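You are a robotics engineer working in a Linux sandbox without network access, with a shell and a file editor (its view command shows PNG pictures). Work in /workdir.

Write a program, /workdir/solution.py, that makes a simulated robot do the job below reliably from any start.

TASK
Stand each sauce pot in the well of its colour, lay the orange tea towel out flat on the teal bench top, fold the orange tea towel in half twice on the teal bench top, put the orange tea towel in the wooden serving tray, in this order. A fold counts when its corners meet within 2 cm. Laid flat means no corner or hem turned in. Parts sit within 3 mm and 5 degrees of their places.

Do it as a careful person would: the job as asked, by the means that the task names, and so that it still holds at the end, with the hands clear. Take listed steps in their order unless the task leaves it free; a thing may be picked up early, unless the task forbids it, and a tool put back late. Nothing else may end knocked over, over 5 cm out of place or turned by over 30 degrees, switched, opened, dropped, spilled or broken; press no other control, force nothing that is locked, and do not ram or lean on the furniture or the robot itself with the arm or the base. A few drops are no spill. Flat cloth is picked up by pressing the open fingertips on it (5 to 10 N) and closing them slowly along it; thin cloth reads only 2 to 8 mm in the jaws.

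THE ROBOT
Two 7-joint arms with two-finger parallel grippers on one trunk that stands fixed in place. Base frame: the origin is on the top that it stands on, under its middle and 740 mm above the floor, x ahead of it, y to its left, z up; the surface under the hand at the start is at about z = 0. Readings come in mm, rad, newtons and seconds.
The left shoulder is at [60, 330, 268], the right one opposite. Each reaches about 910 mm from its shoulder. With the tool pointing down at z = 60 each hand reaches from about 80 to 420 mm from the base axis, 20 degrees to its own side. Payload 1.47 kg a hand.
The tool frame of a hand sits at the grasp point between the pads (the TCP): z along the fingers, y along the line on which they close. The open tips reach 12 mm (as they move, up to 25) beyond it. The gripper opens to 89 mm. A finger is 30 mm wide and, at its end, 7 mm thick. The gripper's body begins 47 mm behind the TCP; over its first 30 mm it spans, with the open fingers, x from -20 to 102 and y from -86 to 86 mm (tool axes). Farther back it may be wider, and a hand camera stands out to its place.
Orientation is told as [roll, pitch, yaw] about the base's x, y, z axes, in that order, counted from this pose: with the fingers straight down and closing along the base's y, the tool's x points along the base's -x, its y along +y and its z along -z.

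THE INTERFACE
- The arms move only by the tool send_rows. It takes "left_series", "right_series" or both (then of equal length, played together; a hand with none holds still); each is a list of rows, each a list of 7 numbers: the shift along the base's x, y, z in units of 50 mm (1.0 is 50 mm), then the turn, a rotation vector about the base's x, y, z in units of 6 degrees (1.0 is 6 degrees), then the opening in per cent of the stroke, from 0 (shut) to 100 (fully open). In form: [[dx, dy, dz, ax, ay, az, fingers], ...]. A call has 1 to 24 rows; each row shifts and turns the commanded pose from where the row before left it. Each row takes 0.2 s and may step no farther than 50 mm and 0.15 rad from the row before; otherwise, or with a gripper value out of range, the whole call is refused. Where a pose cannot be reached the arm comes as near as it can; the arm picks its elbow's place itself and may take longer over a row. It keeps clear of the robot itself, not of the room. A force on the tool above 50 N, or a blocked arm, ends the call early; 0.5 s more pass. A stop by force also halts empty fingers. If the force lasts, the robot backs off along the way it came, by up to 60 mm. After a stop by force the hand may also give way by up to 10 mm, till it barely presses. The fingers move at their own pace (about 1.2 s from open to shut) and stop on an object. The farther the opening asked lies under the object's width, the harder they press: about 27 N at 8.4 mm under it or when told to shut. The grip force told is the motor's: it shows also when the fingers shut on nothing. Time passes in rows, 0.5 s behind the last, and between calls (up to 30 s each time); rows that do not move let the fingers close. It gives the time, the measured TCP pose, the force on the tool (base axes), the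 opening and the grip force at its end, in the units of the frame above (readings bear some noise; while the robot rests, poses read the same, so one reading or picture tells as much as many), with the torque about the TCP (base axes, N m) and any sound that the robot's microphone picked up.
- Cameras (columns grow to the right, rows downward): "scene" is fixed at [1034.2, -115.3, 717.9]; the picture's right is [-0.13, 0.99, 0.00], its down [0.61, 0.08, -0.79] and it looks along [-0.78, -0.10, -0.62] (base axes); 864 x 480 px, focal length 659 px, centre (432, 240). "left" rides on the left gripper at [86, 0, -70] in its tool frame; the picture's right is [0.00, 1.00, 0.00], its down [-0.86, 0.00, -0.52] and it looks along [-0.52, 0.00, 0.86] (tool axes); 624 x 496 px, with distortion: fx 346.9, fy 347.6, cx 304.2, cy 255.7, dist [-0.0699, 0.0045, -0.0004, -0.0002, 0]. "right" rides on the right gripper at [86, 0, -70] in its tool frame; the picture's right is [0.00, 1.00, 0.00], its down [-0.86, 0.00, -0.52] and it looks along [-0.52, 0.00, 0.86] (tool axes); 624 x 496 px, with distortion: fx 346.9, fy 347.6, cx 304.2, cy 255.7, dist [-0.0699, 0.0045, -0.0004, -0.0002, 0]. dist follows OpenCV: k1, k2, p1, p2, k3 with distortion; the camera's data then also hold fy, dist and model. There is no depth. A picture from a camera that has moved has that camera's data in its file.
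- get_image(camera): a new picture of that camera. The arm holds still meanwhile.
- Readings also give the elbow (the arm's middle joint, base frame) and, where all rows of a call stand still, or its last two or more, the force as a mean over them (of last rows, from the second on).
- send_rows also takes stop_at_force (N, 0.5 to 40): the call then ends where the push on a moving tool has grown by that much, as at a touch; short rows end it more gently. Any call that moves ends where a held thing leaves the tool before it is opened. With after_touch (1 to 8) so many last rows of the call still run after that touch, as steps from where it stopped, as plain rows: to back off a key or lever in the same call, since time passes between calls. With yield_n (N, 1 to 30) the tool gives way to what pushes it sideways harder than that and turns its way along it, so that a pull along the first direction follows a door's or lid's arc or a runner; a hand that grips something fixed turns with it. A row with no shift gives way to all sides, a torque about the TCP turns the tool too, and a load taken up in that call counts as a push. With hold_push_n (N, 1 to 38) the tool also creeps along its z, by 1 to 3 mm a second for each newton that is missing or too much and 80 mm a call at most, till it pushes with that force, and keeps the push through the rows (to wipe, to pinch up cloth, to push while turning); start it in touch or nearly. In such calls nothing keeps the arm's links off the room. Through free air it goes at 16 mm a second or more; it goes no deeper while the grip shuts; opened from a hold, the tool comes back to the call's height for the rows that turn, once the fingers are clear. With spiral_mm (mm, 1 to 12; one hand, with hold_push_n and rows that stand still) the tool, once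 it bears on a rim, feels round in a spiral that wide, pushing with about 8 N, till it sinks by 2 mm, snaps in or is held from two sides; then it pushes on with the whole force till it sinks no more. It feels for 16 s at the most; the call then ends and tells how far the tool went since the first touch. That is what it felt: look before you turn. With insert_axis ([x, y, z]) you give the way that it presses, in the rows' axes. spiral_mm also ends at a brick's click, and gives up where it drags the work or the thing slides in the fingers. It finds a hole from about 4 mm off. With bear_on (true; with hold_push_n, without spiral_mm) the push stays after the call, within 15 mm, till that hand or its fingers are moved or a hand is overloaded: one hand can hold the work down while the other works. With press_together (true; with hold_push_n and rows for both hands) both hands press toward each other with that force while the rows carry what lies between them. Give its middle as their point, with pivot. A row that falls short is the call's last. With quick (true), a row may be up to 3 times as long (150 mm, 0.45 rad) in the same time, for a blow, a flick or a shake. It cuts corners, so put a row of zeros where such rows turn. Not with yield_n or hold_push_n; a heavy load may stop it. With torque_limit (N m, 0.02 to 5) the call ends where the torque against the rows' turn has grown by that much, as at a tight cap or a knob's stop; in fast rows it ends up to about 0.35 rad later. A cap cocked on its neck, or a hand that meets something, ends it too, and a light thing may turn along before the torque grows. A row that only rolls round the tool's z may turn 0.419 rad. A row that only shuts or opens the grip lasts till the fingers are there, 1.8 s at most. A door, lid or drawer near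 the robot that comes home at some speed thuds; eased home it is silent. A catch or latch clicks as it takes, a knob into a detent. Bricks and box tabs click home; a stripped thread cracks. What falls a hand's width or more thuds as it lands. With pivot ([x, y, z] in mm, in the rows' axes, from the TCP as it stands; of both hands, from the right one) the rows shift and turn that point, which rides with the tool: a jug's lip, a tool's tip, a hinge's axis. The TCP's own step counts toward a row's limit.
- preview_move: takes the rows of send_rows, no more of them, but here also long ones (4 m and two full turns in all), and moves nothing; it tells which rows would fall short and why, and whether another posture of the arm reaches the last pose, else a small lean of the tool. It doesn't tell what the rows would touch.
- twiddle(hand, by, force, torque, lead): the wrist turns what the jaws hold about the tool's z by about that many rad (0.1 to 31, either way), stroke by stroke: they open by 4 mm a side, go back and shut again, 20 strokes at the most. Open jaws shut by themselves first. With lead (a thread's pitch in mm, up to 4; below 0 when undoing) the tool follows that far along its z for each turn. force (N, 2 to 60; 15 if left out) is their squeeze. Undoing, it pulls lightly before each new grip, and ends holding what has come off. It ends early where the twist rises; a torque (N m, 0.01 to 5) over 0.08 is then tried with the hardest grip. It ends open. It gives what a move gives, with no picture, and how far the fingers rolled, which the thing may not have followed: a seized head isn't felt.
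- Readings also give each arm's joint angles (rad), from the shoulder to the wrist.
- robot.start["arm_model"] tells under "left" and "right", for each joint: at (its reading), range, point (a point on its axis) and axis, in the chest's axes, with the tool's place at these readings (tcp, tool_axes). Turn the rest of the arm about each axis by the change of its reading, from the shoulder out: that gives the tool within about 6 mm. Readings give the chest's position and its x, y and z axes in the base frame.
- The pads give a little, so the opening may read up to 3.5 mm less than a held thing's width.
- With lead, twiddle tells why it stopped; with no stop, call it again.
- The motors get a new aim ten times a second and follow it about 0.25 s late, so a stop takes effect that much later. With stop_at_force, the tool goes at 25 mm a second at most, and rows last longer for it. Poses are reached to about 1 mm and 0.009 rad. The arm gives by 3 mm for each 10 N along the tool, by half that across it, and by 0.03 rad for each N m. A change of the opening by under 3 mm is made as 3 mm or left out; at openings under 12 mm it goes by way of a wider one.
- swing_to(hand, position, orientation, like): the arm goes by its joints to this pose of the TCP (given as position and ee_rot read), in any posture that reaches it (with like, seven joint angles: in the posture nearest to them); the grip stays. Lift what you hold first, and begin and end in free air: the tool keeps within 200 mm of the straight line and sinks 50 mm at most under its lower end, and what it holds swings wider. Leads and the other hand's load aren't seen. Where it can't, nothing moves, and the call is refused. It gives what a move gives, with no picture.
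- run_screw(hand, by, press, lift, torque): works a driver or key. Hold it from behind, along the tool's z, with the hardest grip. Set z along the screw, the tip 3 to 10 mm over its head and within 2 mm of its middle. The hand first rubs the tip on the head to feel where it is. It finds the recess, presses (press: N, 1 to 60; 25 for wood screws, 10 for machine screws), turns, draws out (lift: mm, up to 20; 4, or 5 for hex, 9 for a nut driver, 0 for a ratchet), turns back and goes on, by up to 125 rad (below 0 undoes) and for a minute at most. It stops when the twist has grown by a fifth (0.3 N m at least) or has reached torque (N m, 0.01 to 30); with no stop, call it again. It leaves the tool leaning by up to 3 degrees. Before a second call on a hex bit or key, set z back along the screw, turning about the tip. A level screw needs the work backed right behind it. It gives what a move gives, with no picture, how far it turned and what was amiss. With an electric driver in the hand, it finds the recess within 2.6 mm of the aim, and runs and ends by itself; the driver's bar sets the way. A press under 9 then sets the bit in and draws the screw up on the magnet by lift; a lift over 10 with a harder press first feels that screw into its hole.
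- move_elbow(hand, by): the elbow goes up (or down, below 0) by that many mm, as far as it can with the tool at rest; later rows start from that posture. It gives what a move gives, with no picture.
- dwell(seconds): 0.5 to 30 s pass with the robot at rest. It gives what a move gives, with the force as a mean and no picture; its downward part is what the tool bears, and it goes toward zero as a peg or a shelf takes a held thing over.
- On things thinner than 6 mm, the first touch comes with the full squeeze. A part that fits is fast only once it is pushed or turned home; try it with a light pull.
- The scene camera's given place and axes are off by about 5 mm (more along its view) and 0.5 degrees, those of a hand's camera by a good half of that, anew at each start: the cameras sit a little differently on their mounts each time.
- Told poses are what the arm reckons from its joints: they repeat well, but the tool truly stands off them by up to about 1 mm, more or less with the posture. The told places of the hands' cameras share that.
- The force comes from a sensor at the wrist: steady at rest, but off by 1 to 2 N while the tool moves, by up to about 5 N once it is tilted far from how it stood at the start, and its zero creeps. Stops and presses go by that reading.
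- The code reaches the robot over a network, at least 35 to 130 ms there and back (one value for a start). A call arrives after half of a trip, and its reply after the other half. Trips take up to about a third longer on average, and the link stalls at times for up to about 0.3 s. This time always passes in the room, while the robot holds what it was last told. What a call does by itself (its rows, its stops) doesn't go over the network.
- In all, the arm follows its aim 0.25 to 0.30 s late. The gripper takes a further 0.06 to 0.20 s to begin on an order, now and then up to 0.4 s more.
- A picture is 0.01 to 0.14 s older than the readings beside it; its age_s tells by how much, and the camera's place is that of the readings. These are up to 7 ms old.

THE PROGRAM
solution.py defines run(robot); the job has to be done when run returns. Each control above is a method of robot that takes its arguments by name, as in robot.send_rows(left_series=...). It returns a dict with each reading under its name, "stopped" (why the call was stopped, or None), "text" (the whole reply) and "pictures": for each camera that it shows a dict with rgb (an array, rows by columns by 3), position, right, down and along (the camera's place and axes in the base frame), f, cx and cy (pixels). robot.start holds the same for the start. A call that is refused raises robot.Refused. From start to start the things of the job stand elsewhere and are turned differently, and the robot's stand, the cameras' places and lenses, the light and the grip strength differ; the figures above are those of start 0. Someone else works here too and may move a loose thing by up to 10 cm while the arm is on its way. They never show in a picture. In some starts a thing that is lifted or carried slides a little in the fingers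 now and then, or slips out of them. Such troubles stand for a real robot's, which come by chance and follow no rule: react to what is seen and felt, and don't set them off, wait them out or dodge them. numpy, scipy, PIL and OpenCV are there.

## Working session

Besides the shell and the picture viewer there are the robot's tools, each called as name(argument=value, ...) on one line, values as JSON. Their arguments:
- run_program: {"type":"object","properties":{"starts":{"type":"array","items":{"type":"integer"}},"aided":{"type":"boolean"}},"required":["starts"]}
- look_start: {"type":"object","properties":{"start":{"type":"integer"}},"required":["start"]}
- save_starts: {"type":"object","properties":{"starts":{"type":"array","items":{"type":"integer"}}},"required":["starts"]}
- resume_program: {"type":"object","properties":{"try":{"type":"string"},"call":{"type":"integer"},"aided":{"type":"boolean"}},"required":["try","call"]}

Start 0 reads:
time: 0.0
left_position: [457.3, -69.2, 252.0]
left_ee_rot: [0.0, 0.0, -0.002]
left_contact_force: [0.0, 0.0, 0.0]
left_torque: [0.0, 0.0, 0.0]
left_opening: 88.9
left_gripper_force: 0.1
left_joint angles: [0.7, 0.305, 0.103, 1.585, -0.031, 1.253, -2.334]
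left_elbow: [162.1, 237.0, 532.1]
right_position: [68.2, -730.9, 286.6]
right_ee_rot: [-0.004, 0.0, 0.0]
right_contact_force: [0.0, 0.0, 0.0]
right_torque: [0.0, 0.0, 0.0]
right_opening: 88.9
right_gripper_force: 0.0
right_joint angles: [-1.393, -0.265, -0.14, 2.145, -0.038, 1.257, 1.625]
right_elbow: [47.9, -304.9, 563.9]
chest position: [-0.0, 0.1, 268.1]
chest axes: [[1.0, 0.0, 0.0], [0.0, 1.0, 0.0], [0.0, 0.0, 1.0]]
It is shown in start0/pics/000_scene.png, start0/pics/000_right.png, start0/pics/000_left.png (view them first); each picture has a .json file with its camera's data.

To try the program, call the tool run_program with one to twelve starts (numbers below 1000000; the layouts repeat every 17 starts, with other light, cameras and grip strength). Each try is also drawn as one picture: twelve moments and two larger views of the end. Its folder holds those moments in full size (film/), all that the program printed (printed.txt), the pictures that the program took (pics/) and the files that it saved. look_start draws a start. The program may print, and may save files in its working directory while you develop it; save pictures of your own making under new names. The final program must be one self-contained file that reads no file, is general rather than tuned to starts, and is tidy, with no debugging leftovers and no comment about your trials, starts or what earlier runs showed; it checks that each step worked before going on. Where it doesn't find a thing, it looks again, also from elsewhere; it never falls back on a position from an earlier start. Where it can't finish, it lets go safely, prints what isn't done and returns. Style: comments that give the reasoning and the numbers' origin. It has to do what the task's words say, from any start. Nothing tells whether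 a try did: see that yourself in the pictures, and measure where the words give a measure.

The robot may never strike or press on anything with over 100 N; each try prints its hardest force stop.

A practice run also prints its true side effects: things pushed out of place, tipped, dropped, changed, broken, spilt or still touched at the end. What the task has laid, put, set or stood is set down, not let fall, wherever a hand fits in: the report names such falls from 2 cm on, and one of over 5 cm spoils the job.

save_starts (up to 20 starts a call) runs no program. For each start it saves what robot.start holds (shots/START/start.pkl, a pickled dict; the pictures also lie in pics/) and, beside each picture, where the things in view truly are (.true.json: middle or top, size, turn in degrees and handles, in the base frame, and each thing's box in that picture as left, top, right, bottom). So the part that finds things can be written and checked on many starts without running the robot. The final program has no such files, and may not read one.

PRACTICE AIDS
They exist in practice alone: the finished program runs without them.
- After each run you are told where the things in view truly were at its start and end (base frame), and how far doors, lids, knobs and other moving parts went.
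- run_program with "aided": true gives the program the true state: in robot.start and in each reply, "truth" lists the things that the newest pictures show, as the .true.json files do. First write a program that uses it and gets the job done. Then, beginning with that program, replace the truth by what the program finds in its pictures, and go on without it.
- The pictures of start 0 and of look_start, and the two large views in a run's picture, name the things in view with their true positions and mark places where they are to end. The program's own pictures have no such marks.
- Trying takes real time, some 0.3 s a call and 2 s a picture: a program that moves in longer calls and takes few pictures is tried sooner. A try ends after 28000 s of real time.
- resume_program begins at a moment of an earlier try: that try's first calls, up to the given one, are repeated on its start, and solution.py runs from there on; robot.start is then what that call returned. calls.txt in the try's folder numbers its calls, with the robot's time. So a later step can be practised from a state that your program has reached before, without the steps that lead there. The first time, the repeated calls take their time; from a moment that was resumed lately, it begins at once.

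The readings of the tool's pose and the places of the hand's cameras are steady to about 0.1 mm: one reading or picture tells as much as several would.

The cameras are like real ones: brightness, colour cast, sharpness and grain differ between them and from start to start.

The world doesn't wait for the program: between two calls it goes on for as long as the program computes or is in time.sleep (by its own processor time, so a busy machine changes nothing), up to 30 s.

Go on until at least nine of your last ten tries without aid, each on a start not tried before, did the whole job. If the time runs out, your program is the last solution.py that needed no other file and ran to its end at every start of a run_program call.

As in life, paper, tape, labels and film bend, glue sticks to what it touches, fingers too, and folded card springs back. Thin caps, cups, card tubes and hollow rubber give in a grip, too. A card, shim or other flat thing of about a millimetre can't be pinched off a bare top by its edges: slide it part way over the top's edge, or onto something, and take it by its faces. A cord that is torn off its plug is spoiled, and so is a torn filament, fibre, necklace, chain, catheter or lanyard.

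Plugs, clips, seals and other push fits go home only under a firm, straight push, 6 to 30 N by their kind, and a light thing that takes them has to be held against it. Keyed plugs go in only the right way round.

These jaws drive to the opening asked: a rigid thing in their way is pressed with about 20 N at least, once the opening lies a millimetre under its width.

```bash
cd /workdir; ls -laR . | head -50; cat start0/pics/*.json; nproc; python3 -c "import cv2, numpy, scipy; print(cv2.__version__, numpy.__version__, scipy.__version__)"; python3 --version
```

```text
.:
total 16
drwxr-xr-x  4 agent agent 4096 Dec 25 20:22 .
drwxr-xr-x 22 root  root  4096 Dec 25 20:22 ..
drwxr-xr-x  2 agent agent 4096 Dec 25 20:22 pics
drwxr-xr-x  3 agent agent 4096 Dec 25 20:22 start0

./pics:
total 8
drwxr-xr-x 2 agent agent 4096 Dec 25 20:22 .
drwxr-xr-x 4 agent agent 4096 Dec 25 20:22 ..

./start0:
total 12
drwxr-xr-x 3 agent agent 4096 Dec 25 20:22 .
drwxr-xr-x 4 agent agent 4096 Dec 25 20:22 ..
drwxr-xr-x 2 agent agent 4096 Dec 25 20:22 pics

./start0/pics:
total 1316
drwxr-xr-x 2 agent agent   4096 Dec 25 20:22 .
drwxr-xr-x 3 agent agent   4096 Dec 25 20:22 ..
-rw-r--r-- 1 agent agent    273 Jan  1  1970 000_left.json
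-rw-r--r-- 1 agent agent 427612 Jan  1  1970 000_left.png
-rw-r--r-- 1 agent agent    274 Jan  1  1970 000_right.json
-rw-r--r-- 1 agent agent 410194 Jan  1  1970 000_right.png
-rw-r--r-- 1 agent agent    195 Jan  1  1970 000_scene.json
-rw-r--r-- 1 agent agent 481037 Jan  1  1970 000_scene.png
{"position": [370.8, -69.6, 321.1], "right": [0.0011, 1.0, -0.0005], "down": [0.8558, -0.0007, 0.5172], "along": [0.5172, -0.001, -0.8558], "f": 346.9, "cx": 304.2, "cy": 255.7, "fy": 347.6, "dist": [-0.0699, 0.0045, -0.0004, -0.0002, 0], "model": "radial", "age_s": 0.025}{"position": [-17.9, -731.2, 356.6], "right": [0.0002, 1.0, -0.0037], "down": [0.8556, 0.0017, 0.5176], "along": [0.5176, -0.0033, -0.8556], "f": 346.9, "cx": 304.2, "cy": 255.7, "fy": 347.6, "dist": [-0.0699, 0.0045, -0.0004, -0.0002, 0], "model": "radial", "age_s": 0.042}{"position": [1034.2, -115.3, 717.9], "right": [-0.1265, 0.992, 0.0], "down": [0.6115, 0.078, -0.7874], "along": [-0.7811, -0.0996, -0.6164], "f": 659.4, "cx": 432.0, "cy": 240.0, "age_s": 0.047}2
4.12.0 2.3.5 1.16.1
Python 3.13.15
```

View /workdir/start0/pics/000_scene.png

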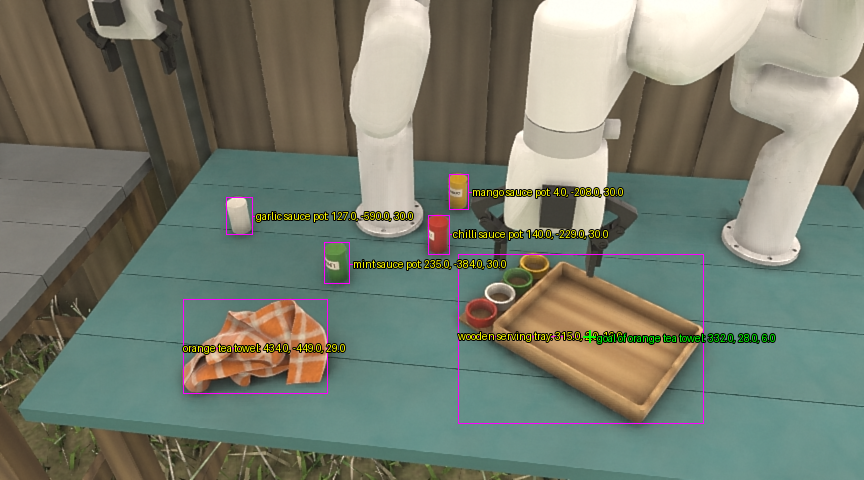

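View /workdir/start0/pics/000_left.png

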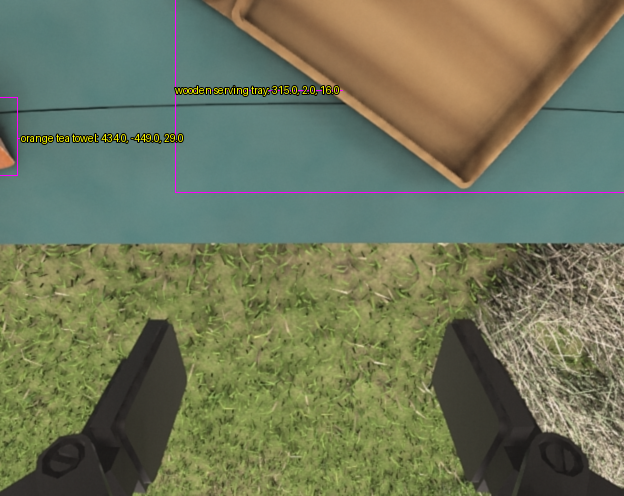

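View /workdir/start0/pics/000_right.png

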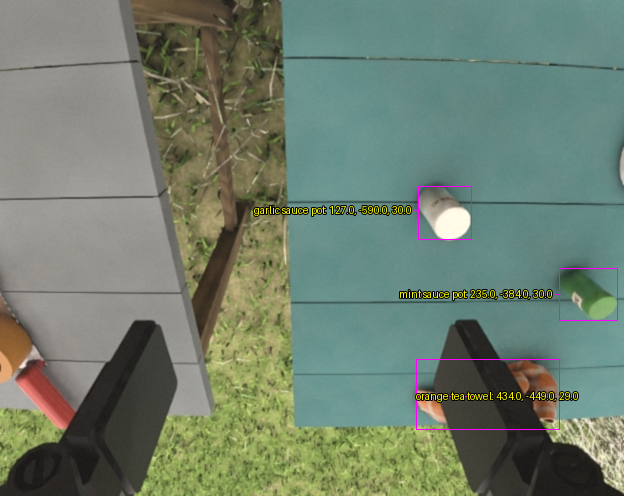

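save_starts(starts=[0,1,2,3,4,5,6,7,8,9,10,11,12,13,14,15,16])

```text
shots/0: start.pkl, pics/000_scene.true.json, pics/000_right.true.json, pics/000_left.true.json
shots/1: start.pkl, pics/000_scene.true.json, pics/000_right.true.json, pics/000_left.true.json
shots/2: start.pkl, pics/000_scene.true.json, pics/000_right.true.json, pics/000_left.true.json
shots/3: start.pkl, pics/000_scene.true.json, pics/000_right.true.json, pics/000_left.true.json
shots/4: start.pkl, pics/000_scene.true.json, pics/000_right.true.json, pics/000_left.true.json
shots/5: start.pkl, pics/000_scene.true.json, pics/000_right.true.json, pics/000_left.true.json
shots/6: start.pkl, pics/000_scene.true.json, pics/000_right.true.json, pics/000_left.true.json
shots/7: start.pkl, pics/000_scene.true.json, pics/000_right.true.json, pics/000_left.true.json
shots/8: start.pkl, pics/000_scene.true.json, pics/000_right.true.json, pics/000_left.true.json
shots/9: start.pkl, pics/000_scene.true.json, pics/000_right.true.json, pics/000_left.true.json
shots/10: start.pkl, pics/000_scene.true.json, pics/000_right.true.json, pics/000_left.true.json
shots/11: start.pkl, pics/000_scene.true.json, pics/000_right.true.json, pics/000_left.true.json
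shots/12: start.pkl, pics/000_scene.true.json, pics/000_right.true.json, pics/000_left.true.json
shots/13: start.pkl, pics/000_scene.true.json, pics/000_right.true.json, pics/000_left.true.json
shots/14: start.pkl, pics/000_scene.true.json, pics/000_right.true.json, pics/000_left.true.json
shots/15: start.pkl, pics/000_scene.true.json, pics/000_right.true.json, pics/000_left.true.json
shots/16: start.pkl, pics/000_scene.true.json, pics/000_right.true.json, pics/000_left.true.json
```

```bash
cd /workdir; ls shots/0 shots/0/pics; cat shots/0/pics/*.true.json; python3 -c "
import pickle
d=pickle.load(open('shots/0/start.pkl','rb'))
for k,v in d.items():
    if k=='pictures':
        for c,p in v.items(): print(c,{a:(b if a!='rgb' else b.shape) for a,b in p.items()})
    else: print(k,repr(v))
"
```

```text
shots/0:
pics
start.pkl

shots/0/pics:
000_left.json
000_left.png
000_left.true.json
000_right.json
000_right.png
000_right.true.json
000_scene.json
000_scene.png
000_scene.true.json
{"time_s": 0.0, "things": [{"name": "wooden serving tray", "centre": [315.0, 2.0, 16.0], "size": [194.0, 302.0, 32.0], "yaw": 147.0, "tilt": 0, "foot_top_z": [0.0, 32.0], "box": [175, -16, 637, 192]}, {"name": "chilli sauce pot", "centre": [140.0, -229.0, 30.0], "size": [35.0, 35.0, 60.0], "yaw": 8.0, "tilt": 0, "foot_top_z": [0.0, 60.0]}, {"name": "garlic sauce pot", "centre": [127.0, -590.0, 30.0], "size": [35.0, 35.0, 60.0], "yaw": -80.0, "tilt": 0, "foot_top_z": [0.0, 60.0]}, {"name": "mint sauce pot", "centre": [235.0, -384.0, 30.0], "size": [35.0, 35.0, 60.0], "yaw": 55.0, "tilt": 0, "foot_top_z": [0.0, 60.0]}, {"name": "mango sauce pot", "centre": [4.0, -208.0, 30.0], "size": [35.0, 35.0, 60.0], "yaw": 60.0, "tilt": 0, "foot_top_z": [0.0, 60.0]}, {"name": "orange tea towel", "centre":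 [434.0, -449.0, 29.0], "corners": [[456.0, -357.0, 1.0], [387.0, -371.0, 18.0], [448.0, -552.0, 1.0], [491.0, -539.0, 7.0]], "top_z": 94.0, "own_corners": [[491.0, -539.0, 7.0], [401.0, -488.0, 1.0], [467.0, -402.0, 1.0], [462.0, -511.0, 45.0]], "lies_open": 0.15, "box": [-29, 97, 17, 175]}, {"name": "teal bench top", "top": [200.0, -100.0, 0.0], "size": [1290.0, 690.0], "yaw": 90.0}, {"name": "serving tray", "top": [332.0, 28.0, 6.0], "size": [182.0, 228.0], "yaw": 147.0}]}{"time_s": 0.0, "things": [{"name": "wooden serving tray", "centre": [315.0, 2.0, 16.0], "size": [194.0, 302.0, 32.0], "yaw": 147.0, "tilt": 0, "foot_top_z": [0.0, 32.0]}, {"name": "chilli sauce pot", "centre": [140.0, -229.0, 30.0], "size": [35.0, 35.0, 60.0], "yaw": 8.0, "tilt": 0, "foot_top_z": [0.0, 60.0]}, {"name": "garlic sauce pot", "centre": [127.0, -590.0, 30.0], "size": [35.0, 35.0, 60.0], "yaw": -80.0, "tilt": 0, "foot_top_z": [0.0, 60.0], "box": [418, 186, 471, 239]}, {"name": "mint sauce pot", "centre": [235.0, -384.0, 30.0], "size": [35.0, 35.0, 60.0], "yaw": 55.0, "tilt": 0, "foot_top_z": [0.0, 60.0], "box": [559, 268, 617, 320]}, {"name": "mango sauce pot", "centre": [4.0, -208.0, 30.0], "size": [35.0, 35.0, 60.0], "yaw": 60.0, "tilt": 0, "foot_top_z": [0.0, 60.0]}, {"name": "orange tea towel", "centre": [434.0, -449.0, 29.0], "corners": [[456.0, -357.0, 1.0], [387.0, -371.0, 18.0], [448.0, -552.0, 1.0], [491.0, -539.0, 7.0]], "top_z": 94.0, "own_corners": [[491.0, -539.0, 7.0], [401.0, -488.0, 1.0], [467.0, -402.0, 1.0], [462.0, -511.0, 45.0]], "lies_open": 0.15, "box": [416, 359, 559, 429]}, {"name": "teal bench top", "top": [200.0, -100.0, 0.0], "size": [1290.0, 690.0], "yaw": 90.0}, {"name": "serving tray", "top": [332.0, 28.0, 6.0], "size": [182.0, 228.0], "yaw": 147.0}]}{"time_s":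 0.0, "things": [{"name": "wooden serving tray", "centre": [315.0, 2.0, 16.0], "size": [194.0, 302.0, 32.0], "yaw": 147.0, "tilt": 0, "foot_top_z": [0.0, 32.0], "box": [458, 254, 703, 423]}, {"name": "chilli sauce pot", "centre": [140.0, -229.0, 30.0], "size": [35.0, 35.0, 60.0], "yaw": 8.0, "tilt": 0, "foot_top_z": [0.0, 60.0], "box": [428, 215, 449, 254]}, {"name": "garlic sauce pot", "centre": [127.0, -590.0, 30.0], "size": [35.0, 35.0, 60.0], "yaw": -80.0, "tilt": 0, "foot_top_z": [0.0, 60.0], "box": [226, 197, 252, 234]}, {"name": "mint sauce pot", "centre": [235.0, -384.0, 30.0], "size": [35.0, 35.0, 60.0], "yaw": 55.0, "tilt": 0, "foot_top_z": [0.0, 60.0], "box": [324, 242, 349, 283]}, {"name": "mango sauce pot", "centre": [4.0, -208.0, 30.0], "size": [35.0, 35.0, 60.0], "yaw": 60.0, "tilt": 0, "foot_top_z": [0.0, 60.0], "box": [449, 174, 468, 209]}, {"name": "orange tea towel", "centre": [434.0, -449.0, 29.0], "corners": [[456.0, -357.0, 1.0], [387.0, -371.0, 18.0], [448.0, -552.0, 1.0], [491.0, -539.0, 7.0]], "top_z": 94.0, "own_corners": [[491.0, -539.0, 7.0], [401.0, -488.0, 1.0], [467.0, -402.0, 1.0], [462.0, -511.0, 45.0]], "lies_open": 0.15, "box": [183, 299, 327, 393]}, {"name": "teal bench top", "top": [200.0, -100.0, 0.0], "size": [1290.0, 690.0], "yaw": 90.0}, {"name": "serving tray", "top": [332.0, 28.0, 6.0], "size": [182.0, 228.0], "yaw": 147.0}]}stopped None
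text 'time: 0.0\nleft_position: [457.3, -69.2, 252.0]\nleft_ee_rot: [0.0, 0.0, -0.002]\nleft_contact_force: [0.0, 0.0, 0.0]\nleft_torque: [0.0, 0.0, 0.0]\nleft_opening: 88.9\nleft_gripper_force: 0.1\nleft_joint angles: [0.7, 0.305, 0.103, 1.585, -0.031, 1.253, -2.334]\nleft_elbow: [162.1, 237.0, 532.1]\nright_position: [68.2, -730.9, 286.6]\nright_ee_rot: [-0.004, 0.0, 0.0]\nright_contact_force: [0.0, 0.0, 0.0]\nright_torque: [0.0, 0.0, 0.0]\nright_opening: 88.9\nright_gripper_force: 0.0\nright_joint angles: [-1.393, -0.265, -0.14, 2.145, -0.038, 1.257, 1.625]\nright_elbow: [47.9, -304.9, 563.9]\nchest position: [-0.0, 0.1, 268.1]\nchest axes: [[1.0, 0.0, 0.0], [0.0, 1.0, 0.0], [0.0, 0.0, 1.0]]'
time 0.0
left_position [457.3, -69.2, 252.0]
left_ee_rot [0.0, 0.0, -0.002]
left_contact_force [0.0, 0.0, 0.0]
left_torque [0.0, 0.0, 0.0]
left_opening 88.9
left_gripper_force 0.1
left_joint angles [0.7, 0.305, 0.103, 1.585, -0.031, 1.253, -2.334]
left_elbow [162.1, 237.0, 532.1]
right_position [68.2, -730.9, 286.6]
right_ee_rot [-0.004, 0.0, 0.0]
right_contact_force [0.0, 0.0, 0.0]
right_torque [0.0, 0.0, 0.0]
right_opening 88.9
right_gripper_force 0.0
right_joint angles [-1.393, -0.265, -0.14, 2.145, -0.038, 1.257, 1.625]
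right_elbow [47.9, -304.9, 563.9]
chest position [-0.0, 0.1, 268.1]
chest axes [[1.0, 0.0, 0.0], [0.0, 1.0, 0.0], [0.0, 0.0, 1.0]]
scene {'position': array([1034.2, -115.3,  717.9]), 'right': array([-0.1265,  0.992 ,  0.    ]), 'down': array([ 0.6115,  0.078 , -0.7874]), 'along': array([-0.7811, -0.0996, -0.6164]), 'f': 659.4, 'cx': 432.0, 'cy': 240.0, 'age_s': 0.047, 'rgb': (480, 864, 3)}
right {'position': array([ -17.9, -731.2,  356.6]), 'right': array([ 2.0e-04,  1.0e+00, -3.7e-03]), 'down': array([0.8556, 0.0017, 0.5176]), 'along': array([ 0.5176, -0.0033, -0.8556]), 'f': 346.9, 'cx': 304.2, 'cy': 255.7, 'fy': 347.6, 'dist': array([-0.0699,  0.0045, -0.0004, -0.0002,  0.    ]), 'model': 'radial', 'age_s': 0.042, 'rgb': (496, 624, 3)}
left {'position': array([370.8, -69.6, 321.1]), 'right': array([ 1.1e-03,  1.0e+00, -5.0e-04]), 'down': array([ 8.558e-01, -7.000e-04,  5.172e-01]), 'along': array([ 0.5172, -0.001 , -0.8558]), 'f': 346.9, 'cx': 304.2, 'cy': 255.7, 'fy': 347.6, 'dist': array([-0.0699,  0.0045, -0.0004, -0.0002,  0.    ]), 'model': 'radial', 'age_s': 0.025, 'rgb': (496, 624, 3)}
arm_model {'left': {'at': [0.70058, 0.30491, 0.10315, 1.58406, -0.03194, 1.25384, -2.33368], 'range': [[-3.05433, 3.05433], [-2.02458, 2.05949], [-3.05433, 3.05433], [-0.05236, 3.15905], [-3.05433, 3.05433], [-1.65806, 3.10669], [-3.05433, 3.05433]], 'point': [[60.0, 330.0, 0.0], [60.0, 330.0, 0.0], [127.2, 273.3, 279.5], [161.8, 237.1, 263.9], [404.9, -14.2, 230.9], [404.9, -14.2, 230.9], [457.4, -69.2, 133.9]], 'axis': [[0.0, 0.0, -1.0], [0.6447, 0.7645, 0.0], [-0.2295, 0.1935, -0.9539], [0.7163, 0.6971, -0.0309], [-0.6559, 0.6877, 0.3112], [0.7235, 0.6903, -0.0005], [0.0, 0.0007, 1.0]], 'slides': [False, False, False, False, False, False, False], 'tcp': [457.4, -69.3, -15.9],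 'tool_axes': [[-1.0, 0.0009, 0.0], [0.0009, 1.0, -0.0007], [0.0, -0.0007, -1.0]]}, 'right': {'at': [-1.39347, -0.26581, -0.13963, 2.14571, -0.03805, 1.25611, 1.62473], 'range': [[-3.05433, 3.05433], [-2.02458, 2.05949], [-3.05433, 3.05433], [-0.05236, 3.15905], [-3.05433, 3.05433], [-1.65806, 3.10669], [-3.05433, 3.05433]], 'point': [[60.0, -330.0, 0.0], [60.0, -330.0, 0.0], [46.4, -254.2, 282.7], [48.1, -304.9, 296.4], [64.1, -654.3, 265.2], [64.1, -654.3, 265.2], [68.2, -730.5, 168.5]], 'axis': [[0.0, 0.0, 1.0], [0.9843, 0.1764, 0.0], [-0.0463, 0.2586, 0.9649], [0.9984, 0.0425, 0.0366], [0.0516, -0.9505, -0.3063], [0.9985, 0.0541, 0.0004], [0.0005, -0.0033, -1.0]], 'slides': [False, False, False, False, False, False, False], 'tcp': [68.3, -731.0, 18.7], 'tool_axes': [[-1.0, -0.0002, -0.0005], [-0.0002, 1.0, -0.0033], [0.0005, -0.0033, -1.0]]}}
```

```bash
cd /workdir; mkdir -p v; python3 -c "
import pickle,numpy as np,cv2
ims=[]
for i in range(17):
    d=pickle.load(open(f'shots/{i}/start.pkl','rb'))
    im=d['pictures']['scene']['rgb'][:,:,::-1].copy()
    cv2.putText(im,str(i),(10,30),0,1,(0,0,255),2)
    ims.append(im)
    p=d['pictures']['scene']
    print(i,im.shape,p['position'],p['along'],p['f'],d['left_position'],d['right_position'],d['left_ee_rot'],d['right_ee_rot'],d['chest position'])
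ims.append(ims[0]*0)
for k in range(3):
    s=ims[6*k:6*k+6]
    cv2.imwrite(f'v/m{k}.png',np.vstack([np.hstack(s[2*j:2*j+2]) for j in range(3)]))
"
```

```text
0 (480, 864, 3) [1034.2 -115.3  717.9] [-0.7811 -0.0996 -0.6164] 659.4 [457.3, -69.2, 252.0] [68.2, -730.9, 286.6] [0.0, 0.0, -0.002] [-0.004, 0.0, 0.0] [-0.0, 0.1, 268.1]
1 (480, 864, 3) [ 913.8 -195.4  719.2] [-0.6982  0.3167 -0.642 ] 621.4 [465.3, 333.3, 259.1] [389.6, -38.4, 296.2] [0.0, 0.0, 0.001] [0.0, 0.0, 0.0] [-0.1, 0.1, 268.0]
2 (480, 864, 3) [1273.3  139.6  925.9] [-0.7708 -0.1301 -0.6236] 659.4 [388.1, 52.6, 303.7] [377.3, -267.8, 293.3] [0.0, 0.0, 0.0] [0.002, -0.002, -0.002] [0.1, -0.2, 268.0]
3 (480, 864, 3) [1061.9 -310.5  887.6] [-0.7469  0.1441 -0.6492] 591.4 [462.9, 14.5, 294.9] [101.6, -728.5, 335.1] [0.0, 0.0, 0.0] [0.0, 0.0, 0.0] [0.0, -0.0, 268.0]
4 (480, 864, 3) [ 757.8 -646.4  944.1] [-0.5395  0.3272 -0.7758] 659.4 [384.9, -73.4, 319.4] [68.1, -730.3, 315.5] [0.0, -0.002, 0.0] [0.0, -0.002, 0.0] [0.1, -0.2, 268.0]
5 (480, 864, 3) [1833.8  297.  1593.5] [-0.7465 -0.0806 -0.6605] 659.4 [483.1, 374.4, 294.4] [460.8, -46.0, 245.3] [0.0, -0.002, 0.0] [0.0, 0.0, 0.0] [0.1, 0.0, 268.0]
6 (480, 864, 3) [ 642.7 -550.5  918.2] [-0.421   0.4524 -0.7862] 529.4 [460.1, 50.6, 274.6] [444.6, -460.5, 240.3] [0.0, 0.0, 0.0] [0.0, 0.002, -0.003] [0.1, -0.1, 267.9]
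7 (480, 864, 3) [1047.7 -481.2 1138.4] [-0.6193  0.2084 -0.757 ] 659.4 [386.5, -62.4, 336.1] [420.9, -482.9, 262.7] [0.0, 0.0, 0.0] [0.0, 0.0, 0.0] [0.0, -0.2, 268.1]
8 (480, 864, 3) [356.4 809.1 665. ] [-0.1592 -0.753  -0.6384] 475.7 [462.7, -4.2, 269.2] [409.3, -427.0, 274.4] [0.0, 0.0, 0.0] [-0.002, 0.002, 0.003] [-0.1, 0.1, 267.9]
9 (480, 864, 3) [ 866.3 -156.5  882.9] [-0.5733  0.2858 -0.7679] 598.7 [367.5, 281.3, 341.7] [378.5, -99.7, 326.9] [0.0, 0.0, 0.0] [0.0, 0.0, 0.002] [0.1, -0.0, 268.1]
10 (480, 864, 3) [958.9 310.9 735. ] [-0.7129 -0.3133 -0.6274] 582.5 [388.5, -50.9, 310.6] [69.0, -730.2, 271.6] [0.0, 0.0, 0.0] [0.0, 0.002, 0.003] [0.1, 0.2, 267.9]
11 (480, 864, 3) [ 962.9 -163.3  671.6] [-0.7537  0.3392 -0.5629] 659.4 [359.4, 530.2, 348.8] [388.6, 46.4, 341.2] [0.0, 0.0, 0.0] [-0.002, -0.002, 0.0] [0.0, 0.0, 268.0]
12 (480, 864, 3) [ -70.9 -408.5  900.9] [ 0.3504  0.4566 -0.8178] 551.9 [431.2, 168.2, 250.8] [437.4, -150.6, 273.4] [0.0, 0.0, 0.0] [0.0, 0.0, 0.0] [-0.1, 0.0, 268.0]
13 (480, 864, 3) [1066.9 -452.5  733.8] [-0.7898  0.1384 -0.5975] 659.4 [454.6, -83.3, 269.7] [68.9, -730.3, 279.1] [0.0, 0.002, 0.0] [0.0, 0.0, 0.002] [-0.1, -0.0, 268.2]
14 (480, 864, 3) [ 828.7 -655.6  891.6] [-0.6212  0.3555 -0.6984] 654.5 [462.9, -14.8, 255.7] [68.0, -730.2, 324.6] [-0.002, -0.002, 0.002] [0.0, 0.0, 0.0] [0.1, -0.0, 268.0]
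15 (480, 864, 3) [1136.2 1217.8 1044. ] [-0.5183 -0.6398 -0.5675] 659.4 [444.4, 126.8, 281.9] [406.8, -220.9, 330.8] [0.0, 0.0, 0.0] [0.0, 0.0, 0.0] [-0.1, 0.0, 268.0]
16 (480, 864, 3) [ 602.7 -742.9  919.9] [-0.3373  0.5875 -0.7356] 616.0 [462.2, -27.6, 279.7] [227.3, -693.8, 294.6] [0.0, 0.0, 0.0] [0.0, 0.0, 0.0] [0.0, -0.0, 268.2]
```

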